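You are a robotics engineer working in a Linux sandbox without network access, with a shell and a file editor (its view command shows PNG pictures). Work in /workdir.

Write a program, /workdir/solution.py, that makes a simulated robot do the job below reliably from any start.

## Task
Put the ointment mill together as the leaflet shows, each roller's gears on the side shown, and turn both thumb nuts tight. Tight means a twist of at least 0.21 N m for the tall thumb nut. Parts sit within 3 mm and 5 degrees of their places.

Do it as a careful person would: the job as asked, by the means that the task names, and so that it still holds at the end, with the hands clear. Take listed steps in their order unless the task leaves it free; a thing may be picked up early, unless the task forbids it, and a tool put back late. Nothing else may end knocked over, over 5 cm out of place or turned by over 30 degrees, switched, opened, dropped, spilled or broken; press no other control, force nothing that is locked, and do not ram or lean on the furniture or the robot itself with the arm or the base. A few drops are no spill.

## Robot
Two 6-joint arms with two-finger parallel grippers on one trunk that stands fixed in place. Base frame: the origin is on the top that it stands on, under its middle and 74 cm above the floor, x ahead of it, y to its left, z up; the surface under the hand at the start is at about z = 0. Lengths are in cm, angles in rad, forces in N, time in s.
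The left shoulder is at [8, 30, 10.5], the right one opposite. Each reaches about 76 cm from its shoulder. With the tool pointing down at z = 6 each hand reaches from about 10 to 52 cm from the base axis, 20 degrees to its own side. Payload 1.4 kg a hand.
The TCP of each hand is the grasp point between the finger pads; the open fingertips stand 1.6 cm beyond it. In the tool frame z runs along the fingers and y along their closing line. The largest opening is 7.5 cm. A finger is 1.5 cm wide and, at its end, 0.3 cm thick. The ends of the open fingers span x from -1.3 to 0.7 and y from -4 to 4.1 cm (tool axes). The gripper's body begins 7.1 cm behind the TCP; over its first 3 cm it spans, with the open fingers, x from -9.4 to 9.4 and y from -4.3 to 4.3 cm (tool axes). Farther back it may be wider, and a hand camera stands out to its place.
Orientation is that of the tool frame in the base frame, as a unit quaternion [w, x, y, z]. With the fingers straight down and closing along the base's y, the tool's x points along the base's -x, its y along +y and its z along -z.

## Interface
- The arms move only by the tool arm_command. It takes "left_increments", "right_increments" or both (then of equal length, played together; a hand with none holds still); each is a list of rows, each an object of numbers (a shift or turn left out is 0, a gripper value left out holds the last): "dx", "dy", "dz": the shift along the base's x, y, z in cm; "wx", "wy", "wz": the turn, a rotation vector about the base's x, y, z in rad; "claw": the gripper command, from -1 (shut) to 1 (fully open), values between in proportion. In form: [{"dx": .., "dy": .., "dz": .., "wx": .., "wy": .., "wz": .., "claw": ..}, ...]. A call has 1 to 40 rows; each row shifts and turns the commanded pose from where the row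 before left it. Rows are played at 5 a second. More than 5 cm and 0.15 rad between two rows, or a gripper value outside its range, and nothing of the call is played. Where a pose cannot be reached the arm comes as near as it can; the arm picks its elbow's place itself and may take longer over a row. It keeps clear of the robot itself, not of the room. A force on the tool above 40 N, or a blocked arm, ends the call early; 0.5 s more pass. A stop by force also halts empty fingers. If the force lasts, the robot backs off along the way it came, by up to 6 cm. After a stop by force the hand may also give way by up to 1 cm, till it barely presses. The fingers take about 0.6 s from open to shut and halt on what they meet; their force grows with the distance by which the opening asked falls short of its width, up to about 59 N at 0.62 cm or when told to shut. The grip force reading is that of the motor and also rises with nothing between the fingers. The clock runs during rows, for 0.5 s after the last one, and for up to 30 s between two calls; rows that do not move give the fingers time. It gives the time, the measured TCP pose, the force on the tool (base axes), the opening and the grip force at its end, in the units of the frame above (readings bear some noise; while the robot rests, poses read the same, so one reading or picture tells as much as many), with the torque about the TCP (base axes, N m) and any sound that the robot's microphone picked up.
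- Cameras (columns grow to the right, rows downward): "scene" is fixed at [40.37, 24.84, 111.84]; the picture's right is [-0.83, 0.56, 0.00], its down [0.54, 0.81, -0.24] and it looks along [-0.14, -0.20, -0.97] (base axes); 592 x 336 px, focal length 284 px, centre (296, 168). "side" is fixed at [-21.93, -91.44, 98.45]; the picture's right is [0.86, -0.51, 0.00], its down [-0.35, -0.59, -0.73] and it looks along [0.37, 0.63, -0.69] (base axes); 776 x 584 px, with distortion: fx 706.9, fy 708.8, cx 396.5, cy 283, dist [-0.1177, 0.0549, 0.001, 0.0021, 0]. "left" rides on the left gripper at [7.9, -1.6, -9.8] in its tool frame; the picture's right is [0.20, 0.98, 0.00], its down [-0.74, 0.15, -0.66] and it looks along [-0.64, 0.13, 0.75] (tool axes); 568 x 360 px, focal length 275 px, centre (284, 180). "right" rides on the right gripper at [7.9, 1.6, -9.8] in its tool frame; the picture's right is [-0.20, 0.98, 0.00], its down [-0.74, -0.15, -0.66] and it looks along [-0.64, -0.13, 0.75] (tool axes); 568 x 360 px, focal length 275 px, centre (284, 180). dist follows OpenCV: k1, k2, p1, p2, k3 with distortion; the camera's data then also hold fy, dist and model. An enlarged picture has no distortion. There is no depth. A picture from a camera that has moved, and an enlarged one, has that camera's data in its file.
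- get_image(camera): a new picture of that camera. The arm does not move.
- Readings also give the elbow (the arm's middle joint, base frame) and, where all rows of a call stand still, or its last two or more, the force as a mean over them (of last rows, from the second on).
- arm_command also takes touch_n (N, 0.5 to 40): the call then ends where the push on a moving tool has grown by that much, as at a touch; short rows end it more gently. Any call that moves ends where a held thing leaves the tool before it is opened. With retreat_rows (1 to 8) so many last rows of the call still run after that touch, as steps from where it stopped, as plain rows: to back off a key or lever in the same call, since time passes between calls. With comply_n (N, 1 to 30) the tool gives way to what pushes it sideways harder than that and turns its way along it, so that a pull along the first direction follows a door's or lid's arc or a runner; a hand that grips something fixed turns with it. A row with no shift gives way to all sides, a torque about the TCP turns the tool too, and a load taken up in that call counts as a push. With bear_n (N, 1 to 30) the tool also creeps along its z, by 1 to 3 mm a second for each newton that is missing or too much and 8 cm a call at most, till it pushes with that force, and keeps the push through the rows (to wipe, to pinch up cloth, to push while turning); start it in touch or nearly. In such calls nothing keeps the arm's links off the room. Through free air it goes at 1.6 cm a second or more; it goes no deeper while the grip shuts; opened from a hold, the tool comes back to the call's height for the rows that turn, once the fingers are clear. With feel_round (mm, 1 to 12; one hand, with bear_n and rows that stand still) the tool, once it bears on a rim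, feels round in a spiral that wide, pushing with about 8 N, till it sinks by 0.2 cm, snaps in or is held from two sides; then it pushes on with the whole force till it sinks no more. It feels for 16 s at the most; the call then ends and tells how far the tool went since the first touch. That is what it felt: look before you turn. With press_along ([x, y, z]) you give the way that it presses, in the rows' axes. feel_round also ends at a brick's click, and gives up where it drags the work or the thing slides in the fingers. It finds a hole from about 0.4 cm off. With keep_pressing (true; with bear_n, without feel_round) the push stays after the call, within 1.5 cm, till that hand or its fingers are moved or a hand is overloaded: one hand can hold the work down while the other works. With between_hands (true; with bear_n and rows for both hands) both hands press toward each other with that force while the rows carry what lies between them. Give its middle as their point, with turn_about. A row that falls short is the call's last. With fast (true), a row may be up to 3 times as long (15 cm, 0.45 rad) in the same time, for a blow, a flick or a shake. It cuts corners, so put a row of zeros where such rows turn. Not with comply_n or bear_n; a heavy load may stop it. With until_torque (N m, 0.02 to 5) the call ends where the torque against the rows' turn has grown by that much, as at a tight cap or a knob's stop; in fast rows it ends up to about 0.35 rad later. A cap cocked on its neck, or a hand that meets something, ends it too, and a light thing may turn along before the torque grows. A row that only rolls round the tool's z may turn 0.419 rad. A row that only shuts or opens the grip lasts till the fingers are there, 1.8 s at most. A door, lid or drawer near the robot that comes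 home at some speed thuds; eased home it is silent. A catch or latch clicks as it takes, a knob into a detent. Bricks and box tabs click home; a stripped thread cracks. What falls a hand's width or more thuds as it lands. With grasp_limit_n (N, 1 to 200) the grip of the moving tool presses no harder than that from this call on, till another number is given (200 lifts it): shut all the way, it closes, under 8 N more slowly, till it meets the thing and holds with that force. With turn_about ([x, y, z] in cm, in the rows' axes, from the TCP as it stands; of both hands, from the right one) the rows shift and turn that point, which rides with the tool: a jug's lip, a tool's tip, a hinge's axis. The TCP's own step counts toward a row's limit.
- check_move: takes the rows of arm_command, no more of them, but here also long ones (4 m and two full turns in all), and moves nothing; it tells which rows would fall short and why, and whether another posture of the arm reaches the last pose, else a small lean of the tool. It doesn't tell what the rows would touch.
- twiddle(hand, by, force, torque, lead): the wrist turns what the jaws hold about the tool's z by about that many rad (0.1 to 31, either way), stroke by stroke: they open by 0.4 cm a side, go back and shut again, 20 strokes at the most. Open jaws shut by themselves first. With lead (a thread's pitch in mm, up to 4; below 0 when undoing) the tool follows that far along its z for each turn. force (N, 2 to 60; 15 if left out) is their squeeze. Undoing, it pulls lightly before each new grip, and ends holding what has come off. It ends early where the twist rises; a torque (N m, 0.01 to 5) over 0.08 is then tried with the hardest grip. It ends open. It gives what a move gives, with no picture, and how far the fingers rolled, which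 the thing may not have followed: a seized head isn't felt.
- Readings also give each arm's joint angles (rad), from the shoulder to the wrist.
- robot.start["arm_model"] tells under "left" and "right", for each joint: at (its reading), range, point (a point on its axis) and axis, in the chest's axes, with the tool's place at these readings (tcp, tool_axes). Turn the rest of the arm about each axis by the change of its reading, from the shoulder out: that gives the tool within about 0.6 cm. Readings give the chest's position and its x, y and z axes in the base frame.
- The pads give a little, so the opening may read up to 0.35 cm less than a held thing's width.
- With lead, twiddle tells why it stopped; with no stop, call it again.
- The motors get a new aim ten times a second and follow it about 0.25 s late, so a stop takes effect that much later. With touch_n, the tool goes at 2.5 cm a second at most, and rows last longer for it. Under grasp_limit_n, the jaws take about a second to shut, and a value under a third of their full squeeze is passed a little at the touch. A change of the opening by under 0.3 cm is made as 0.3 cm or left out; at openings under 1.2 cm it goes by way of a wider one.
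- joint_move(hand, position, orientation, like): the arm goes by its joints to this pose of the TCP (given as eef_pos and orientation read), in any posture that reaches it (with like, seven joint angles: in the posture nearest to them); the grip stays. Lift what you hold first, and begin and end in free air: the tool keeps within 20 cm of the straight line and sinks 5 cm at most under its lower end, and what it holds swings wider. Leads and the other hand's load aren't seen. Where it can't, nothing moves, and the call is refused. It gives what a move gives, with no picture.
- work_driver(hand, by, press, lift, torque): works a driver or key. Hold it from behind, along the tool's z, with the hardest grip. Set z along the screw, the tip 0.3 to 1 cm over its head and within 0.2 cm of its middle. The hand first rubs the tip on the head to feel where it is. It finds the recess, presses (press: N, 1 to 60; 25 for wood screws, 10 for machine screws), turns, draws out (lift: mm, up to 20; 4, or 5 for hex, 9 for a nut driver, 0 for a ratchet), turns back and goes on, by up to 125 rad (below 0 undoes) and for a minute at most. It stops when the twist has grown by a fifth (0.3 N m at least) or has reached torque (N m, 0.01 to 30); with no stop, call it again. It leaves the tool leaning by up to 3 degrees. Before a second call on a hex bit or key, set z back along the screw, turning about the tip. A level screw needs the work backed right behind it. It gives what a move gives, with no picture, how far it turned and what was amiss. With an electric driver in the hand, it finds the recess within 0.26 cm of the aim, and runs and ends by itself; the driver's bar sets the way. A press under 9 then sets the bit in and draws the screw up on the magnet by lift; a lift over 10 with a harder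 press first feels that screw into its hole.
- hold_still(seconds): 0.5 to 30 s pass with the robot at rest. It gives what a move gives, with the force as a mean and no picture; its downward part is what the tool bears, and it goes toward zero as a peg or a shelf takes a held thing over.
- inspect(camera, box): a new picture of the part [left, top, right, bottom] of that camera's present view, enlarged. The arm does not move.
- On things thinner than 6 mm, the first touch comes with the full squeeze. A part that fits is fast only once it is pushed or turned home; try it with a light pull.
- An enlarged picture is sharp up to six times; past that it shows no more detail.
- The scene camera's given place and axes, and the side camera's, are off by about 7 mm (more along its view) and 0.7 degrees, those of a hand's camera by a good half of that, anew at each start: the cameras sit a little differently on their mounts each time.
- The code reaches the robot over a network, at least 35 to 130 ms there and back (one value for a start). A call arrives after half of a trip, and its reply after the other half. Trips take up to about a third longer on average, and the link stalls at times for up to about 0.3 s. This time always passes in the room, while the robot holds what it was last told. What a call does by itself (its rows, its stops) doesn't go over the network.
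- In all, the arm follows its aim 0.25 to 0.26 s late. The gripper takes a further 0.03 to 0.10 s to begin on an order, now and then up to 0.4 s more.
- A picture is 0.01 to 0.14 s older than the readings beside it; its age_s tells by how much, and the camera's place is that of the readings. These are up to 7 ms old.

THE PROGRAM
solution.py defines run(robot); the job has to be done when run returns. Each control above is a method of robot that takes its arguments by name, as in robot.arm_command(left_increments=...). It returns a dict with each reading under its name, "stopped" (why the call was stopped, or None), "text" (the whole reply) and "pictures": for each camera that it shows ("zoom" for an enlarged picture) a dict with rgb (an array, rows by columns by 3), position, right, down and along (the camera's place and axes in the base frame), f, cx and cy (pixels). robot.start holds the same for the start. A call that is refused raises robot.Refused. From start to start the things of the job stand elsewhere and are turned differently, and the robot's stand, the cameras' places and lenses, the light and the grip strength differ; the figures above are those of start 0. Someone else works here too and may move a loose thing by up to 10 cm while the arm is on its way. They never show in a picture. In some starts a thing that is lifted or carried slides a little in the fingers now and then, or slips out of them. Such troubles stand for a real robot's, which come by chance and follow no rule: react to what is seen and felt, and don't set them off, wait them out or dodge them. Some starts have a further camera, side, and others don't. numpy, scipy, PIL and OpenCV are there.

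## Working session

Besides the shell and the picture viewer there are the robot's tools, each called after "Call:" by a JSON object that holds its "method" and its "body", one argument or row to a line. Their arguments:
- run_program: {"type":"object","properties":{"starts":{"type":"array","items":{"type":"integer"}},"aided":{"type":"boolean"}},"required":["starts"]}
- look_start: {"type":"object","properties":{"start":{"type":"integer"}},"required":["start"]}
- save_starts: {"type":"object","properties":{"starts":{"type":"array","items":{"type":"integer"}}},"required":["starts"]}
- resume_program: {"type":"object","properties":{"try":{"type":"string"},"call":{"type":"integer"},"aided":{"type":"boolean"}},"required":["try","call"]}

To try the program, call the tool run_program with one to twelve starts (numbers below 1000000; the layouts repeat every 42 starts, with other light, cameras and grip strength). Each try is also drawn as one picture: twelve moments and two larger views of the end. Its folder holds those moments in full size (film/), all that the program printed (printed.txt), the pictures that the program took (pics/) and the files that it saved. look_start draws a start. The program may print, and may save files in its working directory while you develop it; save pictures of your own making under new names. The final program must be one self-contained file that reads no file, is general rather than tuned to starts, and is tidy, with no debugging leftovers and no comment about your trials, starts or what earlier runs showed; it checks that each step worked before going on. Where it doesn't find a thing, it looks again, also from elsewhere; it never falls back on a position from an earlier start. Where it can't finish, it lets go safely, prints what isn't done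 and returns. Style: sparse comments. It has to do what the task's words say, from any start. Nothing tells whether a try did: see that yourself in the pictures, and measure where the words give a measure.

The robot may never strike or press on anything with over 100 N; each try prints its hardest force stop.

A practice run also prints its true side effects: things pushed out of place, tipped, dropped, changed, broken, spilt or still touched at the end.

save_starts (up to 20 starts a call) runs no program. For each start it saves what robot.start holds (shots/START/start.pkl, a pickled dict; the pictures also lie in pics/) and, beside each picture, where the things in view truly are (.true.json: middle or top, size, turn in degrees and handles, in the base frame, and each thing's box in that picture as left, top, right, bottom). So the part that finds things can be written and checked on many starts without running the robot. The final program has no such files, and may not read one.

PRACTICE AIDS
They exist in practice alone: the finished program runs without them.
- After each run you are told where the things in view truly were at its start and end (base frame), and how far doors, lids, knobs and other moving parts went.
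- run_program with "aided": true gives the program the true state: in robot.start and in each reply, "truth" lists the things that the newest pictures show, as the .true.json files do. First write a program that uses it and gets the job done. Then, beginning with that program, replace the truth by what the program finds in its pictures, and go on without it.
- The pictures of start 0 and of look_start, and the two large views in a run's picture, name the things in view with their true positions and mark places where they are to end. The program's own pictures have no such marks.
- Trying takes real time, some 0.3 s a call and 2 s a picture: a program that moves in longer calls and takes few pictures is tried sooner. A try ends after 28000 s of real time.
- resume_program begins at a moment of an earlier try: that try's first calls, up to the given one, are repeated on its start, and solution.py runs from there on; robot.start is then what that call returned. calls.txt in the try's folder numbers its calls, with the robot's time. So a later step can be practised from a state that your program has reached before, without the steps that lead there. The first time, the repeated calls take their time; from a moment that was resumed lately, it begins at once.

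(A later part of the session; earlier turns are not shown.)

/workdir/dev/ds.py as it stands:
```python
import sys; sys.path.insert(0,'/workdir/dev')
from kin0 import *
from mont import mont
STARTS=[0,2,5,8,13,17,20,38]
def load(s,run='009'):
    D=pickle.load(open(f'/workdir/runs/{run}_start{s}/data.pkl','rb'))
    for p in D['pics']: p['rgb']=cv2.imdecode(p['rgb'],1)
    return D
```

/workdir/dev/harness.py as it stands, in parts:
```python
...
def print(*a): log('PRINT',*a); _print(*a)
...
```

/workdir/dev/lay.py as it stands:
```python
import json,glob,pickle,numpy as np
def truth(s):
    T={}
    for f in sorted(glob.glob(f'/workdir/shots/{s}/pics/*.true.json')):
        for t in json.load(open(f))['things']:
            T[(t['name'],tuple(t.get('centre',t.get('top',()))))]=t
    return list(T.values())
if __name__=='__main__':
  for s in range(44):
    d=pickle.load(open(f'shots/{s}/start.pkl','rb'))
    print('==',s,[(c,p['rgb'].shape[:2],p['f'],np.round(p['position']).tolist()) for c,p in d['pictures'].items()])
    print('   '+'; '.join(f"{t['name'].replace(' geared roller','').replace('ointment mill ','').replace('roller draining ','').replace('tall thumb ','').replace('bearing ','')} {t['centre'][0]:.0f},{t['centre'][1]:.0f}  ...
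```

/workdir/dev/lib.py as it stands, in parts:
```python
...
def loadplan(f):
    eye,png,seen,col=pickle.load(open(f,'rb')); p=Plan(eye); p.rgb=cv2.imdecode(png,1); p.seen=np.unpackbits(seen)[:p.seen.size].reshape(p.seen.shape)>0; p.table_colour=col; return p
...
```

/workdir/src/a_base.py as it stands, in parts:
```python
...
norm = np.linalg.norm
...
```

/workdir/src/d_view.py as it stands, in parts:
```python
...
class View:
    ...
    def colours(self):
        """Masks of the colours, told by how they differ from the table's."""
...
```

View /workdir/runs/025_start140/v144.jpg

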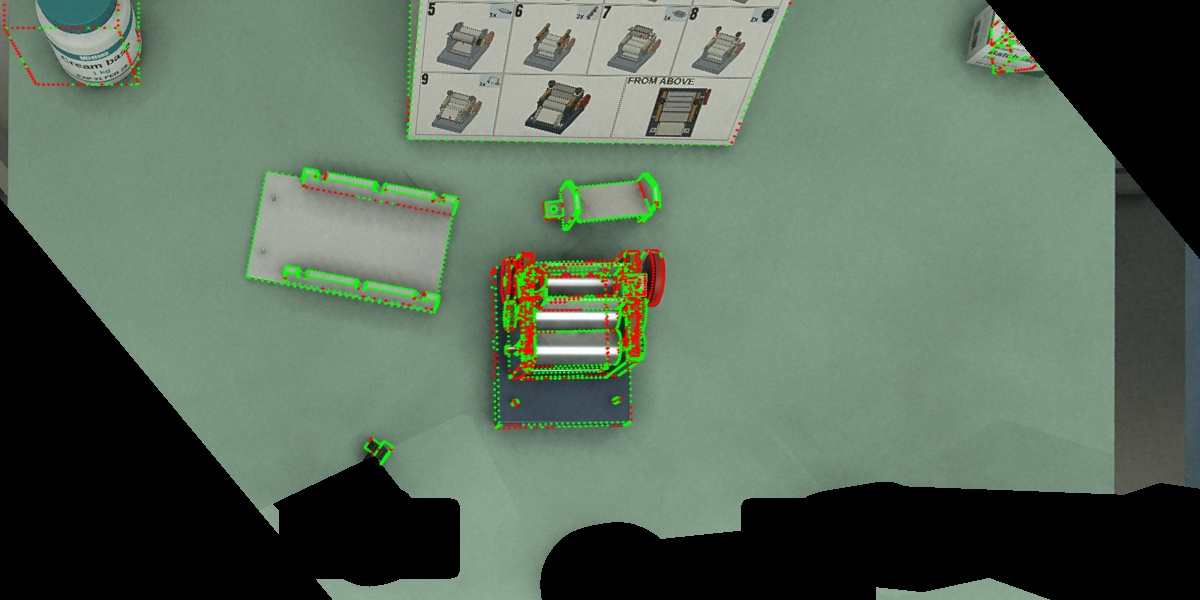

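```bash
cd /workdir && cat > dev/a7.py <<'E'
import sys,glob,pickle,numpy as np
for d in sorted(glob.glob('/workdir/runs/'+sys.argv[1])):
    last={}; out=[]
    for f in sorted(glob.glob(d+'/v*.pkl')):
        try: D=pickle.load(open(f,'rb'))
        except Exception: continue
        if not isinstance(D,dict): continue
        for u in D.get('truth') or []:
            n=u['name']; c=np.array(u['centre']); held=bool(D.get('load')) and D['load'].split()[0] in n
            if n in last:
                c0,y0,t0,h0=last[n]
                if np.linalg.norm(c-c0)>1.2 and not held and c[2]<4.5 and not(h0 and np.linalg.norm((c-c0)[:2])<1.5 and (u.get('tilt') or 0)<10): out.append(f"v{f[-7:-4]} {n[:18]} {'H' if h0 else ''}{(c-c0).round(1)} yaw{y0:.0f}>{u['yaw']:.0f} tilt {u.get('tilt')}")
            last[n]=(c,u['yaw'],u.get('tilt'),held)
    if out: print(d.split('/')[-1],'; '.join(out))
E
python3 dev/a7.py '0*' | cut -c1-420; python3 -c "
import pickle;d=pickle.load(open('/workdir/runs/025_start140/v141.pkl','rb'))
for u in d['truth']: print(u)" | cut -c1-250
```

```text
018_start0 v004 bearing bar [26.7 14.6  0. ] yaw-80>-123 tilt 0; v004 tall thumb nut [11.   8.5  0. ] yaw-26>-127 tilt 0; v005 bearing bar [-26.7 -14.6   0. ] yaw-123>-80 tilt 0; v005 bearing bar [26.7 14.6  0. ] yaw-80>-123 tilt 0; v005 tall thumb nut [-11.   -8.5   0. ] yaw-127>-26 tilt 0; v005 tall thumb nut [11.   8.5  0. ] yaw-26>-127 tilt 0; v006 bearing bar [-26.7 -14.6   0. ] yaw-123>-80 tilt 0; v006 bearing 
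018_start13 v003 bearing bar [-31.2  -7.3   0. ] yaw99>54 tilt 0; v003 tall thumb nut [14.3 -0.4  0. ] yaw163>-61 tilt 0; v004 bearing bar [31.2  7.3  0. ] yaw54>99 tilt 0; v004 bearing bar [-31.2  -7.3   0. ] yaw99>54 tilt 0; v004 tall thumb nut [-14.3   0.4   0. ] yaw-61>163 tilt 0; v004 tall thumb nut [14.3 -0.4  0. ] yaw163>-61 tilt 0; v005 bearing bar [31.2  7.3  0. ] yaw54>99 tilt 0; v005 bearing bar [-31.2  -7
018_start28 v002 bearing bar [-41.6  -2.9   0. ] yaw-104>-17 tilt 0; v002 tall thumb nut [ -4.9 -32.2   0. ] yaw-26>85 tilt 0; v003 bearing bar [41.6  2.9  0. ] yaw-17>-104 tilt 0; v003 bearing bar [-41.6  -2.9   0. ] yaw-104>-17 tilt 0; v003 tall thumb nut [ 4.9 32.2  0. ] yaw85>-26 tilt 0; v003 tall thumb nut [ -4.9 -32.2   0. ] yaw-26>85 tilt 0; v004 bearing bar [41.6  2.9  0. ] yaw-17>-104 tilt 0; v004 bearing ba
018_start3 v002 bearing bar [16.2 -1.2  0. ] yaw170>-118 tilt 0; v002 tall thumb nut [34.3  5.4  0. ] yaw34>-100 tilt 0; v003 bearing bar [-16.2   1.2   0. ] yaw-118>170 tilt 0; v003 bearing bar [16.2 -1.2  0. ] yaw170>-118 tilt 0; v003 tall thumb nut [-34.3  -5.4   0. ] yaw-100>34 tilt 0; v003 tall thumb nut [34.3  5.4  0. ] yaw34>-100 tilt 0; v004 bearing bar [-16.2   1.2   0. ] yaw-118>170 tilt 0; v004 bearing bar
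018_start8 v002 bearing bar [-18.3   7.5   0. ] yaw-129>-128 tilt 0; v002 tall thumb nut [-13.8   7.9   0. ] yaw29>179 tilt 0; v003 bearing bar [18.3 -7.5  0. ] yaw-128>-129 tilt 0; v003 bearing bar [-18.3   7.5   0. ] yaw-129>-128 tilt 0; v003 tall thumb nut [13.8 -7.9  0. ] yaw179>29 tilt 0; v003 tall thumb nut [-13.8   7.9   0. ] yaw29>179 tilt 0; v004 bearing bar [18.3 -7.5  0. ] yaw-128>-129 tilt 0; v004 bearing
019_start0 v004 bearing bar [26.7 14.6  0. ] yaw-80>-123 tilt 0; v004 tall thumb nut [11.   8.5  0. ] yaw-26>-127 tilt 0; v005 bearing bar [-26.7 -14.6   0. ] yaw-123>-80 tilt 0; v005 bearing bar [26.7 14.6  0. ] yaw-80>-123 tilt 0; v005 tall thumb nut [-11.   -8.5   0. ] yaw-127>-26 tilt 0; v005 tall thumb nut [11.   8.5  0. ] yaw-26>-127 tilt 0; v006 bearing bar [-26.7 -14.6   0. ] yaw-123>-80 tilt 0; v006 bearing 
019_start13 v003 bearing bar [-31.2  -7.3   0. ] yaw99>54 tilt 0; v003 tall thumb nut [14.3 -0.4  0. ] yaw163>-61 tilt 0; v004 bearing bar [31.2  7.3  0. ] yaw54>99 tilt 0; v004 bearing bar [-31.2  -7.3   0. ] yaw99>54 tilt 0; v004 tall thumb nut [-14.3   0.4   0. ] yaw-61>163 tilt 0; v004 tall thumb nut [14.3 -0.4  0. ] yaw163>-61 tilt 0; v005 bearing bar [31.2  7.3  0. ] yaw54>99 tilt 0; v005 bearing bar [-31.2  -7
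019_start28 v002 bearing bar [-41.6  -2.9   0. ] yaw-104>-17 tilt 0; v002 tall thumb nut [ -4.9 -32.2   0. ] yaw-26>85 tilt 0; v003 bearing bar [41.6  2.9  0. ] yaw-17>-104 tilt 0; v003 bearing bar [-41.6  -2.9   0. ] yaw-104>-17 tilt 0; v003 tall thumb nut [ 4.9 32.2  0. ] yaw85>-26 tilt 0; v003 tall thumb nut [ -4.9 -32.2   0. ] yaw-26>85 tilt 0; v004 bearing bar [41.6  2.9  0. ] yaw-17>-104 tilt 0; v004 bearing ba
019_start3 v002 bearing bar [16.2 -1.2  0. ] yaw170>-118 tilt 0; v002 tall thumb nut [34.3  5.4  0. ] yaw34>-100 tilt 0; v003 bearing bar [-16.2   1.2   0. ] yaw-118>170 tilt 0; v003 bearing bar [16.2 -1.2  0. ] yaw170>-118 tilt 0; v003 tall thumb nut [-34.3  -5.4   0. ] yaw-100>34 tilt 0; v003 tall thumb nut [34.3  5.4  0. ] yaw34>-100 tilt 0; v004 bearing bar [-16.2   1.2   0. ] yaw-118>170 tilt 0; v004 bearing bar
019_start8 v002 bearing bar [-18.3   7.5   0. ] yaw-129>-128 tilt 0; v002 tall thumb nut [-13.8   7.9   0. ] yaw29>179 tilt 0; v003 bearing bar [18.3 -7.5  0. ] yaw-128>-129 tilt 0; v003 bearing bar [-18.3   7.5   0. ] yaw-129>-128 tilt 0; v003 tall thumb nut [13.8 -7.9  0. ] yaw179>29 tilt 0; v003 tall thumb nut [-13.8   7.9   0. ] yaw29>179 tilt 0; v004 bearing bar [18.3 -7.5  0. ] yaw-128>-129 tilt 0; v004 bearing
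020_start0 v004 bearing bar [26.7 14.6  0. ] yaw-80>-123 tilt 0; v004 tall thumb nut [11.   8.5  0. ] yaw-26>-127 tilt 0; v005 bearing bar [-26.7 -14.6   0. ] yaw-123>-80 tilt 0; v005 bearing bar [26.7 14.6  0. ] yaw-80>-123 tilt 0; v005 tall thumb nut [-11.   -8.5   0. ] yaw-127>-26 tilt 0; v005 tall thumb nut [11.   8.5  0. ] yaw-26>-127 tilt 0; v006 bearing bar [-26.7 -14.6   0. ] yaw-123>-80 tilt 0; v006 bearing 
020_start13 v003 bearing bar [-31.2  -7.3   0. ] yaw99>54 tilt 0; v003 tall thumb nut [14.3 -0.4  0. ] yaw163>-61 tilt 0; v004 bearing bar [31.2  7.3  0. ] yaw54>99 tilt 0; v004 bearing bar [-31.2  -7.3   0. ] yaw99>54 tilt 0; v004 tall thumb nut [-14.3   0.4   0. ] yaw-61>163 tilt 0; v004 tall thumb nut [14.3 -0.4  0. ] yaw163>-61 tilt 0; v005 bearing bar [31.2  7.3  0. ] yaw54>99 tilt 0; v005 bearing bar [-31.2  -7
020_start28 v002 bearing bar [-41.6  -2.9   0. ] yaw-104>-17 tilt 0; v002 tall thumb nut [ -4.9 -32.2   0. ] yaw-26>85 tilt 0; v003 bearing bar [41.6  2.9  0. ] yaw-17>-104 tilt 0; v003 bearing bar [-41.6  -2.9   0. ] yaw-104>-17 tilt 0; v003 tall thumb nut [ 4.9 32.2  0. ] yaw85>-26 tilt 0; v003 tall thumb nut [ -4.9 -32.2   0. ] yaw-26>85 tilt 0; v004 bearing bar [41.6  2.9  0. ] yaw-17>-104 tilt 0; v004 bearing ba
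020_start3 v002 bearing bar [16.2 -1.2  0. ] yaw170>-118 tilt 0; v002 tall thumb nut [34.3  5.4  0. ] yaw34>-100 tilt 0; v003 bearing bar [-16.2   1.2   0. ] yaw-118>170 tilt 0; v003 bearing bar [16.2 -1.2  0. ] yaw170>-118 tilt 0; v003 tall thumb nut [-34.3  -5.4   0. ] yaw-100>34 tilt 0; v003 tall thumb nut [34.3  5.4  0. ] yaw34>-100 tilt 0; v004 bearing bar [-16.2   1.2   0. ] yaw-118>170 tilt 0; v004 bearing bar
020_start8 v002 bearing bar [-18.3   7.5   0. ] yaw-129>-128 tilt 0; v002 tall thumb nut [-13.8   7.9   0. ] yaw29>179 tilt 0; v003 bearing bar [18.3 -7.5  0. ] yaw-128>-129 tilt 0; v003 bearing bar [-18.3   7.5   0. ] yaw-129>-128 tilt 0; v003 tall thumb nut [13.8 -7.9  0. ] yaw179>29 tilt 0; v003 tall thumb nut [-13.8   7.9   0. ] yaw29>179 tilt 0; v004 bearing bar [18.3 -7.5  0. ] yaw-128>-129 tilt 0; v004 bearing
021_start1 v002 bearing bar [ 21.5 -25.7   0. ] yaw86>-64 tilt 0; v002 tall thumb nut [-23.4 -36.4   0. ] yaw179>13 tilt 0; v003 bearing bar [-21.5  25.7   0. ] yaw-64>86 tilt 0; v003 bearing bar [ 21.5 -25.7   0. ] yaw86>-64 tilt 0; v003 tall thumb nut [23.4 36.4  0. ] yaw13>179 tilt 0; v003 tall thumb nut [-23.4 -36.4   0. ] yaw179>13 tilt 0; v004 bearing bar [-21.5  25.7   0. ] yaw-64>86 tilt 0; v004 bearing bar [
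021_start13 v004 bearing bar [-31.2  -7.3   0. ] yaw99>54 tilt 0; v004 tall thumb nut [14.3 -0.4  0. ] yaw163>-61 tilt 0; v005 bearing bar [31.2  7.3  0. ] yaw54>99 tilt 0; v005 bearing bar [-31.2  -7.3   0. ] yaw99>54 tilt 0; v005 tall thumb nut [-14.3   0.4   0. ] yaw-61>163 tilt 0; v005 tall thumb nut [14.3 -0.4  0. ] yaw163>-61 tilt 0; v006 bearing bar [31.2  7.3  0. ] yaw54>99 tilt 0; v006 bearing bar [-31.2  -7
021_start17 v002 bearing bar [14.  -1.7  0. ] yaw-79>164 tilt 0; v002 tall thumb nut [-6.4  7.3  0. ] yaw178>-149 tilt 0; v003 bearing bar [-14.    1.7   0. ] yaw164>-79 tilt 0; v003 bearing bar [14.  -1.7  0. ] yaw-79>164 tilt 0; v003 tall thumb nut [ 6.4 -7.3  0. ] yaw-149>178 tilt 0; v003 tall thumb nut [-6.4  7.3  0. ] yaw178>-149 tilt 0; v004 bearing bar [-14.    1.7   0. ] yaw164>-79 tilt 0; v004 bearing bar [1
021_start2 v002 bearing bar [ 12.3 -13.    0. ] yaw-135>-63 tilt 0; v002 tall thumb nut [-23.  17.   0.] yaw-34>85 tilt 0; v003 bearing bar [-12.3  13.    0. ] yaw-63>-135 tilt 0; v003 bearing bar [ 12.3 -13.    0. ] yaw-135>-63 tilt 0; v003 tall thumb nut [ 23. -17.   0.] yaw85>-34 tilt 0; v003 tall thumb nut [-23.  17.   0.] yaw-34>85 tilt 0; v004 bearing bar [-12.3  13.    0. ] yaw-63>-135 tilt 0; v004 bearing bar
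021_start38 v004 bearing bar [38.   1.2  0. ] yaw-1>-153 tilt 0; v004 tall thumb nut [-41.4  17.2   0. ] yaw77>-143 tilt 0; v005 bearing bar [-38.   -1.2   0. ] yaw-153>-1 tilt 0; v005 bearing bar [38.   1.2  0. ] yaw-1>-153 tilt 0; v005 tall thumb nut [ 41.4 -17.2   0. ] yaw-143>77 tilt 0; v005 tall thumb nut [-41.4  17.2   0. ] yaw77>-143 tilt 0; v006 bearing bar [-38.   -1.2   0. ] yaw-153>-1 tilt 0; v006 bearing 
021_start6 v005 bearing bar [-22.4 -12.6   0. ] yaw-47>166 tilt 0; v005 tall thumb nut [-28.6  13.5   0. ] yaw74>58 tilt 0; v006 bearing bar [22.4 12.6  0. ] yaw166>-47 tilt 0; v006 bearing bar [-22.4 -12.6   0. ] yaw-47>166 tilt 0; v006 tall thumb nut [ 28.6 -13.5   0. ] yaw58>74 tilt 0; v006 tall thumb nut [-28.6  13.5   0. ] yaw74>58 tilt 0; v007 bearing bar [22.4 12.6  0. ] yaw166>-47 tilt 0; v007 bearing bar [-2
023_start44 v002 bearing bar [ 12.3 -13.    0. ] yaw-135>-63 tilt 0; v002 tall thumb nut [-23.  17.   0.] yaw-34>85 tilt 0; v003 bearing bar [-12.3  13.    0. ] yaw-63>-135 tilt 0; v003 bearing bar [ 12.3 -13.    0. ] yaw-135>-63 tilt 0; v003 tall thumb nut [ 23. -17.   0.] yaw85>-34 tilt 0; v003 tall thumb nut [-23.  17.   0.] yaw-34>85 tilt 0; v004 bearing bar [-12.3  13.    0. ] yaw-63>-135 tilt 0; v004 bearing ba
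023_start46 v002 bearing bar [33.5  5.9  0. ] yaw-13>-138 tilt 0; v002 tall thumb nut [-25.7  22.4   0.5] yaw108>74 tilt 0; v003 bearing bar [-33.5  -5.9   0. ] yaw-138>-13 tilt 0; v003 bearing bar [33.5  5.9  0. ] yaw-13>-138 tilt 0; v003 tall thumb nut [ 25.7 -22.4  -0.5] yaw74>108 tilt 0; v003 tall thumb nut [-25.7  22.4   0.5] yaw108>74 tilt 0; v004 bearing bar [-33.5  -5.9   0. ] yaw-138>-13 tilt 0; v004 bearing
023_start47 v005 bearing bar [ -3.7 -11.4   0. ] yaw93>-4 tilt 0; v005 tall thumb nut [34.3 18.2  0. ] yaw-165>-18 tilt 0; v006 bearing bar [ 3.7 11.4  0. ] yaw-4>93 tilt 0; v006 bearing bar [ -3.7 -11.4   0. ] yaw93>-4 tilt 0; v006 tall thumb nut [-34.3 -18.2   0. ] yaw-18>-165 tilt 0; v006 tall thumb nut [34.3 18.2  0. ] yaw-165>-18 tilt 0; v007 bearing bar [ 3.7 11.4  0. ] yaw-4>93 tilt 0; v007 bearing bar [ -3.7 
023_start52 v004 bearing bar [25.1  8.6  0. ] yaw-141>100 tilt 0; v004 tall thumb nut [ -7.2 -18.4   0. ] yaw91>-60 tilt 0; v005 bearing bar [-25.1  -8.6   0. ] yaw100>-141 tilt 0; v005 bearing bar [25.1  8.6  0. ] yaw-141>100 tilt 0; v005 tall thumb nut [ 7.2 18.4  0. ] yaw-60>91 tilt 0; v005 tall thumb nut [ -7.2 -18.4   0. ] yaw91>-60 tilt 0; v006 bearing bar [-25.1  -8.6   0. ] yaw100>-141 tilt 0; v006 bearing ba
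023_start53 v004 bearing bar [20.6  8.2  0. ] yaw-53>-128 tilt 0; v004 tall thumb nut [-46.7  -2.7   0. ] yaw-118>-2 tilt 0; v005 bearing bar [-20.6  -8.2   0. ] yaw-128>-53 tilt 0; v005 bearing bar [20.6  8.2  0. ] yaw-53>-128 tilt 0; v005 tall thumb nut [46.7  2.7  0. ] yaw-2>-118 tilt 0; v005 tall thumb nut [-46.7  -2.7   0. ] yaw-118>-2 tilt 0; v006 bearing bar [-20.6  -8.2   0. ] yaw-128>-53 tilt 0; v006 bearing
023_start55 v005 bearing bar [-31.2  -7.3   0. ] yaw99>54 tilt 0; v005 tall thumb nut [14.3 -0.4  0. ] yaw163>-61 tilt 0; v006 bearing bar [31.2  7.3  0. ] yaw54>99 tilt 0; v006 bearing bar [-31.2  -7.3   0. ] yaw99>54 tilt 0; v006 tall thumb nut [-14.3   0.4   0. ] yaw-61>163 tilt 0; v006 tall thumb nut [14.3 -0.4  0. ] yaw163>-61 tilt 0; v007 bearing bar [31.2  7.3  0. ] yaw54>99 tilt 0; v007 bearing bar [-31.2  -7
023_start56 v005 bearing bar [-5.1 23.6  0. ] yaw179>-174 tilt 0; v005 tall thumb nut [ 1.6 -5.   0. ] yaw98>126 tilt 0; v006 bearing bar [  5.1 -23.6   0. ] yaw-174>179 tilt 0; v006 bearing bar [-5.1 23.6  0. ] yaw179>-174 tilt 0; v006 tall thumb nut [-1.6  5.   0. ] yaw126>98 tilt 0; v006 tall thumb nut [ 1.6 -5.   0. ] yaw98>126 tilt 0; v007 bearing bar [  5.1 -23.6   0. ] yaw-174>179 tilt 0; v007 bearing bar [-5.
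023_start59 v005 bearing bar [14.  -1.7  0. ] yaw-79>164 tilt 0; v005 tall thumb nut [-6.4  7.3  0. ] yaw178>-149 tilt 0; v006 bearing bar [-14.    1.7   0. ] yaw164>-79 tilt 0; v006 bearing bar [14.  -1.7  0. ] yaw-79>164 tilt 0; v006 tall thumb nut [ 6.4 -7.3  0. ] yaw-149>178 tilt 0; v006 tall thumb nut [-6.4  7.3  0. ] yaw178>-149 tilt 0; v007 bearing bar [-14.    1.7   0. ] yaw164>-79 tilt 0; v007 bearing bar [1
024_start101 v002 bearing bar [14.  -1.7  0. ] yaw-79>164 tilt 0; v002 tall thumb nut [-6.4  7.3  0. ] yaw178>-149 tilt 0; v003 bearing bar [-14.    1.7   0. ] yaw164>-79 tilt 0; v003 bearing bar [14.  -1.7  0. ] yaw-79>164 tilt 0; v003 tall thumb nut [ 6.4 -7.3  0. ] yaw-149>178 tilt 0; v003 tall thumb nut [-6.4  7.3  0. ] yaw178>-149 tilt 0; v004 bearing bar [-14.    1.7   0. ] yaw164>-79 tilt 0; v004 bearing bar [
024_start80 v005 bearing bar [38.   1.2  0. ] yaw-1>-153 tilt 0; v005 tall thumb nut [-41.4  17.2   0. ] yaw77>-143 tilt 0; v006 bearing bar [-38.   -1.2   0. ] yaw-153>-1 tilt 0; v006 bearing bar [38.   1.2  0. ] yaw-1>-153 tilt 0; v006 tall thumb nut [ 41.4 -17.2   0. ] yaw-143>77 tilt 0; v006 tall thumb nut [-41.4  17.2   0. ] yaw77>-143 tilt 0; v007 bearing bar [-38.   -1.2   0. ] yaw-153>-1 tilt 0; v007 bearing 
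024_start86 v002 bearing bar [ 12.3 -13.    0. ] yaw-135>-63 tilt 0; v002 tall thumb nut [-23.  17.   0.] yaw-34>85 tilt 0; v003 bearing bar [-12.3  13.    0. ] yaw-63>-135 tilt 0; v003 bearing bar [ 12.3 -13.    0. ] yaw-135>-63 tilt 0; v003 tall thumb nut [ 23. -17.   0.] yaw85>-34 tilt 0; v003 tall thumb nut [-23.  17.   0.] yaw-34>85 tilt 0; v004 bearing bar [-12.3  13.    0. ] yaw-63>-135 tilt 0; v004 bearing ba
024_start88 v002 bearing bar [33.5  5.9  0. ] yaw-13>-138 tilt 0; v002 tall thumb nut [-25.7  22.4   0.5] yaw108>74 tilt 0; v003 bearing bar [-33.5  -5.9   0. ] yaw-138>-13 tilt 0; v003 bearing bar [33.5  5.9  0. ] yaw-13>-138 tilt 0; v003 tall thumb nut [ 25.7 -22.4  -0.5] yaw74>108 tilt 0; v003 tall thumb nut [-25.7  22.4   0.5] yaw108>74 tilt 0; v004 bearing bar [-33.5  -5.9   0. ] yaw-138>-13 tilt 0; v004 bearing
024_start89 v005 bearing bar [ -3.7 -11.4   0. ] yaw93>-4 tilt 0; v005 tall thumb nut [34.3 18.2  0. ] yaw-165>-18 tilt 0; v006 bearing bar [ 3.7 11.4  0. ] yaw-4>93 tilt 0; v006 bearing bar [ -3.7 -11.4   0. ] yaw93>-4 tilt 0; v006 tall thumb nut [-34.3 -18.2   0. ] yaw-18>-165 tilt 0; v006 tall thumb nut [34.3 18.2  0. ] yaw-165>-18 tilt 0; v007 bearing bar [ 3.7 11.4  0. ] yaw-4>93 tilt 0; v007 bearing bar [ -3.7 
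024_start94 v002 bearing bar [25.1  8.6  0. ] yaw-141>100 tilt 0; v002 tall thumb nut [ -7.2 -18.4   0. ] yaw91>-60 tilt 0; v003 bearing bar [-25.1  -8.6   0. ] yaw100>-141 tilt 0; v003 bearing bar [25.1  8.6  0. ] yaw-141>100 tilt 0; v003 tall thumb nut [ 7.2 18.4  0. ] yaw-60>91 tilt 0; v003 tall thumb nut [ -7.2 -18.4   0. ] yaw91>-60 tilt 0; v004 bearing bar [-25.1  -8.6   0. ] yaw100>-141 tilt 0; v004 bearing ba
024_start95 v005 bearing bar [20.6  8.2  0. ] yaw-53>-128 tilt 0; v005 tall thumb nut [-46.7  -2.7   0. ] yaw-118>-2 tilt 0; v006 bearing bar [-20.6  -8.2   0. ] yaw-128>-53 tilt 0; v006 bearing bar [20.6  8.2  0. ] yaw-53>-128 tilt 0; v006 tall thumb nut [46.7  2.7  0. ] yaw-2>-118 tilt 0; v006 tall thumb nut [-46.7  -2.7   0. ] yaw-118>-2 tilt 0; v007 bearing bar [-20.6  -8.2   0. ] yaw-128>-53 tilt 0; v007 bearing
024_start97 v002 bearing bar [-31.2  -7.3   0. ] yaw99>54 tilt 0; v002 tall thumb nut [14.3 -0.4  0. ] yaw163>-61 tilt 0; v003 bearing bar [31.2  7.3  0. ] yaw54>99 tilt 0; v003 bearing bar [-31.2  -7.3   0. ] yaw99>54 tilt 0; v003 tall thumb nut [-14.3   0.4   0. ] yaw-61>163 tilt 0; v003 tall thumb nut [14.3 -0.4  0. ] yaw163>-61 tilt 0; v004 bearing bar [31.2  7.3  0. ] yaw54>99 tilt 0; v004 bearing bar [-31.2  -7
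025_start126 v002 bearing bar [26.7 14.6  0. ] yaw-80>-123 tilt 0; v002 tall thumb nut [11.   8.5  0. ] yaw-26>-127 tilt 0; v003 bearing bar [-26.7 -14.6   0. ] yaw-123>-80 tilt 0; v003 bearing bar [26.7 14.6  0. ] yaw-80>-123 tilt 0; v003 tall thumb nut [-11.   -8.5   0. ] yaw-127>-26 tilt 0; v003 tall thumb nut [11.   8.5  0. ] yaw-26>-127 tilt 0; v004 bearing bar [-26.7 -14.6   0. ] yaw-123>-80 tilt 0; v004 bearin
025_start127 v002 bearing bar [ 21.5 -25.7   0. ] yaw86>-64 tilt 0; v002 tall thumb nut [-23.4 -36.4   0. ] yaw179>13 tilt 0; v003 bearing bar [-21.5  25.7   0. ] yaw-64>86 tilt 0; v003 bearing bar [ 21.5 -25.7   0. ] yaw86>-64 tilt 0; v003 tall thumb nut [23.4 36.4  0. ] yaw13>179 tilt 0; v003 tall thumb nut [-23.4 -36.4   0. ] yaw179>13 tilt 0; v004 bearing bar [-21.5  25.7   0. ] yaw-64>86 tilt 0; v004 bearing bar
025_start129 v002 bearing bar [16.2 -1.2  0. ] yaw170>-118 tilt 0; v002 tall thumb nut [34.3  5.4  0. ] yaw34>-100 tilt 0; v003 bearing bar [-16.2   1.2   0. ] yaw-118>170 tilt 0; v003 bearing bar [16.2 -1.2  0. ] yaw170>-118 tilt 0; v003 tall thumb nut [-34.3  -5.4   0. ] yaw-100>34 tilt 0; v003 tall thumb nut [34.3  5.4  0. ] yaw34>-100 tilt 0; v004 bearing bar [-16.2   1.2   0. ] yaw-118>170 tilt 0; v004 bearing b
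025_start132 v004 bearing bar [-22.4 -12.6   0. ] yaw-47>166 tilt 0; v004 tall thumb nut [-28.6  13.5   0. ] yaw74>58 tilt 0; v005 bearing bar [22.4 12.6  0. ] yaw166>-47 tilt 0; v005 bearing bar [-22.4 -12.6   0. ] yaw-47>166 tilt 0; v005 tall thumb nut [ 28.6 -13.5   0. ] yaw58>74 tilt 0; v005 tall thumb nut [-28.6  13.5   0. ] yaw74>58 tilt 0; v006 bearing bar [22.4 12.6  0. ] yaw166>-47 tilt 0; v006 bearing bar [
025_start133 v002 bearing bar [ 2.3 -8.2  0. ] yaw74>-116 tilt 0; v002 tall thumb nut [-30.3  25.5   0. ] yaw145>-45 tilt 0; v003 bearing bar [-2.3  8.2  0. ] yaw-116>74 tilt 0; v003 bearing bar [ 2.3 -8.2  0. ] yaw74>-116 tilt 0; v003 tall thumb nut [ 30.3 -25.5   0. ] yaw-45>145 tilt 0; v003 tall thumb nut [-30.3  25.5   0. ] yaw145>-45 tilt 0; v004 bearing bar [-2.3  8.2  0. ] yaw-116>74 tilt 0; v004 bearing bar [
025_start134 v005 bearing bar [-18.3   7.5   0. ] yaw-129>-128 tilt 0; v005 tall thumb nut [-13.8   7.9   0. ] yaw29>179 tilt 0; v006 bearing bar [18.3 -7.5  0. ] yaw-128>-129 tilt 0; v006 bearing bar [-18.3   7.5   0. ] yaw-129>-128 tilt 0; v006 tall thumb nut [13.8 -7.9  0. ] yaw179>29 tilt 0; v006 tall thumb nut [-13.8   7.9   0. ] yaw29>179 tilt 0; v007 bearing bar [18.3 -7.5  0. ] yaw-128>-129 tilt 0; v007 beari
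025_start135 v004 bearing bar [ 31.1 -12.2   0. ] yaw-6>164 tilt 0; v004 tall thumb nut [ 27.6 -27.9   0. ] yaw-85>122 tilt 0; v005 bearing bar [-31.1  12.2   0. ] yaw164>-6 tilt 0; v005 bearing bar [ 31.1 -12.2   0. ] yaw-6>164 tilt 0; v005 tall thumb nut [-27.6  27.9   0. ] yaw122>-85 tilt 0; v005 tall thumb nut [ 27.6 -27.9   0. ] yaw-85>122 tilt 0; v006 bearing bar [-31.1  12.2   0. ] yaw164>-6 tilt 0; v006 beari
025_start138 v005 bearing bar [ 7.3 22.4  0. ] yaw-1>180 tilt 0; v005 tall thumb nut [15.5 -6.3  0. ] yaw-86>134 tilt 0; v006 bearing bar [ -7.3 -22.4   0. ] yaw180>-1 tilt 0; v006 bearing bar [ 7.3 22.4  0. ] yaw-1>180 tilt 0; v006 tall thumb nut [-15.5   6.3   0. ] yaw134>-86 tilt 0; v006 tall thumb nut [15.5 -6.3  0. ] yaw-86>134 tilt 0; v007 bearing bar [ -7.3 -22.4   0. ] yaw180>-1 tilt 0; v007 bearing bar [ 7.3
025_start140 v005 bearing bar [-5.1 23.6  0. ] yaw179>-174 tilt 0; v005 tall thumb nut [ 1.6 -5.   0. ] yaw98>126 tilt 0; v006 bearing bar [  5.1 -23.6   0. ] yaw-174>179 tilt 0; v006 bearing bar [-5.1 23.6  0. ] yaw179>-174 tilt 0; v006 tall thumb nut [-1.6  5.   0. ] yaw126>98 tilt 0; v006 tall thumb nut [ 1.6 -5.   0. ] yaw98>126 tilt 0; v007 bearing bar [  5.1 -23.6   0. ] yaw-174>179 tilt 0; v007 bearing bar [-5
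025_start141 v005 bearing bar [22.   5.9  0. ] yaw126>60 tilt 0; v005 tall thumb nut [1.9 6.5 0. ] yaw-8>40 tilt 0; v006 bearing bar [-22.   -5.9   0. ] yaw60>126 tilt 0; v006 bearing bar [22.   5.9  0. ] yaw126>60 tilt 0; v006 tall thumb nut [-1.9 -6.5  0. ] yaw40>-8 tilt 0; v006 tall thumb nut [1.9 6.5 0. ] yaw-8>40 tilt 0; v007 bearing bar [-22.   -5.9   0. ] yaw60>126 tilt 0; v007 bearing bar [22.   5.9  0. ] yaw
025_start142 v005 bearing bar [21.2 11.4  0. ] yaw-98>-31 tilt 0; v005 tall thumb nut [-0.5 10.5  0. ] yaw-120>77 tilt 0; v006 bearing bar [-21.2 -11.4   0. ] yaw-31>-98 tilt 0; v006 bearing bar [21.2 11.4  0. ] yaw-98>-31 tilt 0; v006 tall thumb nut [  0.5 -10.5   0. ] yaw77>-120 tilt 0; v006 tall thumb nut [-0.5 10.5  0. ] yaw-120>77 tilt 0; v007 bearing bar [-21.2 -11.4   0. ] yaw-31>-98 tilt 0; v007 bearing bar [
025_start144 v005 bearing bar [ 9.9 28.6  0. ] yaw-90>-167 tilt 0; v005 tall thumb nut [23.7 -7.   0. ] yaw-72>91 tilt 0; v006 bearing bar [ -9.9 -28.6   0. ] yaw-167>-90 tilt 0; v006 bearing bar [ 9.9 28.6  0. ] yaw-90>-167 tilt 0; v006 tall thumb nut [-23.7   7.    0. ] yaw91>-72 tilt 0; v006 tall thumb nut [23.7 -7.   0. ] yaw-72>91 tilt 0; v007 bearing bar [ -9.9 -28.6   0. ] yaw-167>-90 tilt 0; v007 bearing bar 
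{'name': 'drip pan', 'centre': [32.8, 5.0, 3.9], 'size': [10.6, 12.2, 1.8], 'yaw': -89.0, 'tilt': 0, 'foot_top_z': [3.0, 4.8]}
{'name': 'outlet chute', 'centre': [48.7, -0.5, 3.3], 'size': [14.8, 5.8, 6.6], 'yaw': 96.0, 'tilt': 0, 'foot_top_z': [0.0, 6.6]}
{'name': 'feed hopper', 'centre': [35.1, 5.0, 12.6], 'size': [14.8, 4.4, 3.8], 'yaw': -90.0, 'tilt': 0, 'foot_top_z': [10.7, 14.5]}
{'name': 'bearing bar', 'centre': [32.8, 11.2, 10.9], 'size': [1.4, 12.4, 3.6], 'yaw': -90.0, 'tilt': 0, 'foot_top_z': [9.1, 12.7]}
{'name': 'bearing bar', 'centre': [32.8, -1.3, 10.9], 'size': [1.4, 12.4, 3.6], 'yaw': -90.0, 'tilt': 0, 'foot_top_z': [9.1, 12.7]}
{'name': 'red geared roller', 'centre': [37.1, 4.0, 8.5], 'size': [18.4, 6.4, 6.4], 'yaw': -90.0, 'tilt': 15, 'foot_top_z': [4.6, 12.4]}
{'name': 'yellow geared roller', 'centre': [33.0, 5.0, 8.5], 'size': [16.6, 5.1, 5.1], 'yaw': -90.0, 'tilt': 1, 'foot_top_z': [5.9, 11.1]}
{'name': 'green geared roller', 'centre': [28.8, 5.0, 8.5], 'size': [16.6, 4.1, 4.1], 'yaw': -90.0, 'tilt': 15, 'foot_top_z': [6.0, 11.0]}
{'name': 'tall thumb nut', 'centre': [35.0, 11.3, 14.6], 'size': [2.8, 2.7, 2.9], 'yaw': 123.0, 'tilt': 0, 'foot_top_z': [13.2, 16.1]}
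{'name': 'tall thumb nut', 'centre': [16.5, 29.0, 1.2], 'size': [2.8, 2.7, 2.9], 'yaw': 51.0, 'tilt': 70, 'foot_top_z': [-0.5, 2.9]}
{'name': 'ointment mill frame', 'centre': [30.4, 5.0, 7.2], 'size': [17.0, 20.2, 14.3], 'yaw': -90.0, 'tilt': 0, 'foot_top_z': [0.0, 14.3]}
{'name': 'roller draining rack', 'centre': [44.3, 32.2, 2.3], 'size': [14.0, 24.9, 4.5], 'yaw': -11.0, 'tilt': 0, 'foot_top_z': [0.0, 4.5]}
```

```bash
cd /workdir && grep -h -i -E "slipped|left the tool|thud" runs/02[0-5]*/log.txt | cut -c1-150 | head -30; grep -l -i "moved" runs/025*/printed.txt; ls runs | tail -50 | tr '\n' ' '
```

```text
640#305 KEY heard thud
967#448 KEY heard thud
1243#619 STOPPED stopped in row 21 (left hand): the held thing left the tool; the commanded pose is now the measured one
1243#619 KEY stopped in row 21 (left hand) the held thing left the tool; the commanded pose is now the measured one
1243#619 TROUBLE the left arm stopped: stopped in row 21 (left hand): the held thing left the tool; the commanded pose is now the measured one
1285#641 STOPPED stopped in row 14 (left hand): the held thing left the tool; the commanded pose is now the measured one
1285#641 KEY stopped in row 14 (left hand) the held thing left the tool; the commanded pose is now the measured one
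1285#641 TROUBLE the left arm stopped: stopped in row 14 (left hand): the held thing left the tool; the commanded pose is now the measured one
1328#665 STOPPED stopped in row 7 (left hand): the held thing left the tool; the commanded pose is now the measured one
1328#665 KEY stopped in row 7 (left hand) the held thing left the tool; the commanded pose is now the measured one
1328#665 TROUBLE the left arm stopped: stopped in row 7 (left hand): the held thing left the tool; the commanded pose is now the measured one
1401#703 STOPPED stopped in row 8 (left hand): the held thing left the tool; the commanded pose is now the measured one
1401#703 KEY stopped in row 8 (left hand) the held thing left the tool; the commanded pose is now the measured one
1401#703 TROUBLE the left arm stopped: stopped in row 8 (left hand): the held thing left the tool; the commanded pose is now the measured one
1627#822 STOPPED stopped in row 8 (left hand): the held thing left the tool; the commanded pose is now the measured one
1627#822 KEY stopped in row 8 (left hand) the held thing left the tool; the commanded pose is now the measured one
1627#822 TROUBLE the left arm stopped: stopped in row 8 (left hand): the held thing left the tool; the commanded pose is now the measured one
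1137#567 STOPPED stopped in row 14 (left hand): the held thing left the tool; the commanded pose is now the measured one
1137#567 KEY stopped in row 14 (left hand) the held thing left the tool; the commanded pose is now the measured one
1137#567 TROUBLE the left arm stopped: stopped in row 14 (left hand): the held thing left the tool; the commanded pose is now the measured one
1421#671 STOPPED stopped in row 20 (left hand): the held thing left the tool; the commanded pose is now the measured one
1421#671 KEY stopped in row 20 (left hand) the held thing left the tool; the commanded pose is now the measured one
1421#671 TROUBLE the left arm stopped: stopped in row 20 (left hand): the held thing left the tool; the commanded pose is now the measured one
1613#758 STOPPED stopped in row 16 (left hand): the held thing left the tool; the commanded pose is now the measured one
1613#758 KEY stopped in row 16 (left hand) the held thing left the tool; the commanded pose is now the measured one
1613#758 TROUBLE the left arm stopped: stopped in row 16 (left hand): the held thing left the tool; the commanded pose is now the measured one
1709#801 STOPPED stopped in row 21 (left hand): the held thing left the tool; the commanded pose is now the measured one
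1709#801 KEY stopped in row 21 (left hand) the held thing left the tool; the commanded pose is now the measured one
1709#801 TROUBLE the left arm stopped: stopped in row 21 (left hand): the held thing left the tool; the commanded pose is now the measured one
1876#878 STOPPED stopped in row 21 (left hand): the held thing left the tool; the commanded pose is now the measured one
018_start13 018_start28 018_start3 018_start8 019_start0 019_start13 019_start28 019_start3 019_start8 020_start0 020_start13 020_start28 020_start3 020_start8 021_start1 021_start13 021_start17 021_start2 021_start38 021_start6 022_start0 022_start1 023_start44 023_start46 023_start47 023_start52 023_start53 023_start55 023_start56 023_start59 024_start101 024_start80 024_start86 024_start88 024_start89 024_start94 024_start95 024_start97 025_start126 025_start127 025_start129 025_start132 025_start133 025_start134 025_start135 025_start138 025_start140 025_start141 025_start142 025_start144 
```

```bash
cd /workdir && cat > dev/a7.py <<'E'
import sys,glob,pickle,numpy as np
for d in sorted(glob.glob('/workdir/runs/'+sys.argv[1])):
    spots={}; out=[]; lastheld={}
    for f in sorted(glob.glob(d+'/v*.pkl')):
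        try: D=pickle.load(open(f,'rb'))
        except Exception: continue
        if not isinstance(D,dict): continue
        no=int(f[-7:-4])
        for u in D.get('truth') or []:
            n=u['name']; c=np.array(u['centre']); S=spots.setdefault(n,[]); held=bool(D.get('load')) and D['load'].split()[0] in n.split()
            if held: lastheld[n]=no
            if c[2]>4.5 or held or ('pan' in n and c[2]>3): continue
            if not any(np.linalg.norm(c-p)<1.2 for p,_ in S):
                if len(S)>=(2 if n.split()[-1] in('bar','nut') else 1):
                    p,y=min(S,key=lambda s:np.linalg.norm(c-s[0])); h=no-lastheld.get(n,-9)<=2
                    if not h or u.get('tilt',0)>10 and 'roller' not in n: out.append(f"v{no} {n[:14]} {'H' if h else ''}{(c-p).round(1)} yaw{y:.0f}>{u['yaw']:.0f} t{u.get('tilt')}")
                S.append((c,u['yaw']))
    if out: print(d.split('/')[-1],'; '.join(out[:4]))
E
python3 dev/a7.py '0*' | cut -c1-240 | head -30
```

```text
018_start8 v26 drip pan [ 2.8 -7.8  0. ] yaw5>5 t0
020_start0 v81 tall thumb nut H[-22.8  -9.3  -0.2] yaw-26>-12 t90; v106 tall thumb nut H[ 26.1 -38.6  -0.1] yaw-12>-175 t70
020_start8 v54 feed hopper [2.  5.9 0. ] yaw46>45 t0
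021_start1 v16 drip pan [-5.9 -6.8  0. ] yaw98>99 t0; v161 roller drainin [0.5 1.1 0. ] yaw3>3 t0
021_start38 v159 tall thumb nut [-7.7 -4.1 -0.2] yaw-143>-179 t90
021_start6 v90 outlet chute [0.2 8.  0. ] yaw112>112 t0
023_start59 v61 roller drainin [1.4 0.5 0. ] yaw6>-2 t0
024_start89 v19 drip pan [ 5.9 -6.3  0. ] yaw175>177 t0
025_start129 v16 drip pan [-2.9  5.   0. ] yaw-48>-47 t0
025_start134 v115 tall thumb nut [ 3.4 -9.  -0.3] yaw179>175 t69
025_start140 v141 tall thumb nut [ 1.6  5.7 -0.3] yaw98>51 t70; v180 tall thumb nut H[10.1 -3.2 -0.2] yaw126>-92 t90
025_start144 v19 drip pan [-8.7  2.9  0. ] yaw-173>-174 t0
```

```bash
cd /workdir && for s in 126 129 138 141; do W=130 ./lg 25 $s "CHECKPOINT 0" "grips|fit " | sed '/CHECKPOINT 1/q' | grep -E "MOVE" ; W=130 ./lg 25 $s "CHECKPOINT 0" "grips|fit " | sed '/CHECKPOINT 1/q' | tail -9 | head -8; echo; done
```

```text
159#59 MOVE drip pan right grip [-5.9 -1.6 2.1] [-0. 0.34 -0.94] from [17.5 -14.8 0. ] to [34. 5.3 3. ] True
245#104 follow r 26 [28.1 4.9 7.3] err [-0.63 2.01 4.41] [30 -72 -55 32 28 -39] w 0.24
246#106 load [2.18 2.28 7.96] TRUE [2.2 0.2 6.3] yaw 90 tilt 4 mine-true [-0.1 2. 2.6] y2 F [-6. 3. 18.]
251#107 follow r 18 [27.9 5. 7.5] err [-1.46 2.15 4.52] [45 -86 -41 27 31 -58] w 0.22
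252#109 load [2.15 1.47 5.45] TRUE [2.2 0.2 6.3] yaw 90 tilt 4 mine-true [-0.1 1.3 0.1] y2 F [-15. -0. 18.]
254#110 claw (1.73,) 1.73 [1.8 0.74 -0.44]
257#111 follow r 7 [29.6 3.7 11.7] err [0.16 0.09 0.13] [1 1 -5 -2 -5 3] w 1.73
263#114 follow r 18 [31.6 7.8 19.2] err [-0.09 0.02 -0.07] [-1 0 -2 3 11 0] w 1.73
264#116 CHECK drip pan True looks 2 TRUE [2.2 0.1 3.9] yaw 90 tilt 0 mine-true [0.2 -0.1 0. ] y1

142#58 MOVE drip pan right grip [-5.9 -1.6 2.1] [0. 0.34 -0.94] from [22.3 -22.5 -0. ] to [32.3 4.9 3. ] True
150#62 MOVE drip pan right grip [-5.9 -2.8 2.2] [0. 0.17 -0.98] from [18.8 -17.3 0.1] to [32.3 4.9 3. ] True
217#101 follow r 20 [26.1 2.7 6.4] err [-0.95 1.55 1.91] [42 -22 -41 23 2 -18] w 0.25
218#103 load [1.92 1.86 5.25] TRUE [2.1 0.2 5.6] yaw 90 tilt 7 mine-true [-0.2 1.6 0.6] y1 F [-2. 13. 10.]
222#104 follow r 11 [26. 2.7 6.4] err [-1.62 1.55 1.92] [56 -35 -26 21 -1 -31] w 0.25
223#106 load [1.94 1.85 5.24] TRUE [2.1 0.2 5.6] yaw 90 tilt 7 mine-true [-0.2 1.6 0.6] y1 F [-10. 9. 9.]
225#107 claw (1.73,) 1.77 [1.34 0.33 0.16]
227#108 follow r 7 [27.2 1.9 11.2] err [0.03 0.08 -0.23] [0 2 7 -12 0 -4] w 1.74
236#111 follow r 16 [30.9 -0. 18.7] err [0.05 -0.11 -0.16] [-1 1 2 -2 -6 9] w 1.74
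237#113 CHECK drip pan True looks 2 TRUE [2.1 0.2 3.9] yaw 90 tilt 0 mine-true [0.3 -0.2 0. ] y-0

205#70 MOVE drip pan right grip [-5.9 -2.8 2.2] [0. 0.17 -0.98] from [18. -11. -0.] to [32.7 6.5 3. ] True
278#103 follow r 19 [26.7 4.2 6.6] err [-0.9 1.56 2.46] [34 -33 -45 28 13 -18] w 0.26
279#105 load [2.06 1.6 5.83] TRUE [2.1 0.2 5.5] yaw -90 tilt 2 mine-true [-0.1 1.4 1.2] y4 F [-2. 9. 12.]
282#106 follow r 11 [26.6 4. 6.7] err [-1.57 1.36 2.53] [42 -50 -25 28 18 -25] w 0.26
284#108 load [2.01 1.56 5.87] TRUE [2.1 0.2 5.5] yaw -90 tilt 2 mine-true [-0.2 1.4 1.3] y3 F [-7. 4. 10.]
285#109 claw (1.73,) 1.74 [1.48 0.36 -0.18]
288#110 follow r 7 [27.9 3. 11.3] err [0.14 -0.02 0. ] [-3 0 0 -3 0 1] w 1.74
294#113 follow r 17 [29.5 9.5 18.7] err [-0.14 0.05 -0.32] [1 2 5 -3 8 -4] w 1.74
295#115 CHECK drip pan True looks 2 TRUE [2.1 0.2 3.9] yaw -90 tilt 0 mine-true [0.3 -0.1 0. ] y2

230#79 MOVE drip pan right grip [-0. 5.1 2.2] [-0. 0. -1.] from [33.1 -35. -0. ] to [32.9 -34.7 0. ] False
274#102 MOVE drip pan right grip [-5.9 -2.8 2.2] [0. 0.17 -0.98] from [33.2 -34.9 0. ] to [31.7 -15.5 3. ] True
345#134 load [1.66 0.16 10.34] TRUE [1.7 0.1 11.2] yaw 90 tilt 5 mine-true [-0. 0.1 0.1] y-2 F [0. 0. -1.]
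350#135 follow r 16 [24.8 -18.3 5.9] err [-0.12 0.07 0.51] [4 -7 -15 23 2 1] w 0.23
351#137 load [1.63 0.56 2.91] TRUE [1.7 0.1 4.3] yaw 90 tilt 1 mine-true [-0.1 0.4 -0.5] y-2 F [1. 2. 5.]
355#138 follow r 6 [25.8 -18.7 5.9] err [-0.7 0.24 -0.01] [10 -5 4 15 19 -9] w 0.23
356#140 load [2.29 0.45 2.99] TRUE [2.4 -0.1 4.4] yaw 91 tilt 2 mine-true [-0.1 0.5 -0.5] y-2 F [-1. 1. -1.]
358#141 claw (1.73,) 1.75 [0.23 -0.04 0.01]
360#142 follow r 7 [25.8 -19.3 10.7] err [-0.26 -0.14 -0.17] [0 -6 11 1 1 5] w 1.75
362#144 CHECK drip pan True looks 1 TRUE [2.3 -0.1 3.9] yaw 91 tilt 0 mine-true [0.1 0. 0. ] y-2
```

```bash
cd /workdir && grep -E "identify" runs/025_start138/log.txt | cut -c1-90 | head -8; ls runs/025_start138/plan00*; python3 - <<'E'
import cv2,glob
f=sorted(glob.glob('/workdir/runs/025_start138/plan00*'))[-1]
exec(open('/workdir/dev/lib.py').read())
p=loadplan(f); im=p.rgb[...,::-1].copy(); m=im.copy(); m[p.colours['green']]=(0,0,255)
print(p.table_colour,p.eye); cv2.imwrite('/workdir/dev/m.png',np.hstack([im[100:500,200:1000]]))
cv2.imwrite('/workdir/dev/m.png',np.vstack([im[100:500,100:1100],m[100:500,100:1100]]))
E
```

```text
18#10 identify v1 6s missing ['frame', 'leaflet', 'green roller', 'drip pan', 'chute', 'ho
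32#15 identify v2 9s missing ['leaflet', 'green roller', 'hopper'] frame[0.1 -1.3]0 rack[0
48#19 identify v3 9s missing ['leaflet', 'green roller'] frame[0.2 -1.3]0 rack[0.1 -2.2]-0
64#23 identify v4 9s missing ['leaflet', 'green roller'] frame[0.1 -1.3]0 rack[0.1 -2.2]-0
467#213 identify v57 5s missing ['leaflet', 'green roller', 'chute'] frame[-0.1 1.4]2 rack
480#218 identify v58 5s missing ['leaflet', 'green roller', 'chute'] frame[-0.1 1.4]2 rack
491#222 identify v59 6s missing ['leaflet', 'green roller'] frame[-0.1 1.4]2 rack[-0.2 0.5
505#226 identify v60 6s missing ['leaflet', 'green roller'] frame[-0.1 1.4]2 rack[-0.2 0.5
runs/025_start138/plan001.pkl
runs/025_start138/plan002.pkl
runs/025_start138/plan003.pkl
runs/025_start138/plan004.pklTraceback (most recent call last):
  File "<stdin>", line 4, in <module>
  File "<string>", line 15, in loadplan
_pickle.UnpicklingError: invalid load key, '#'.
```

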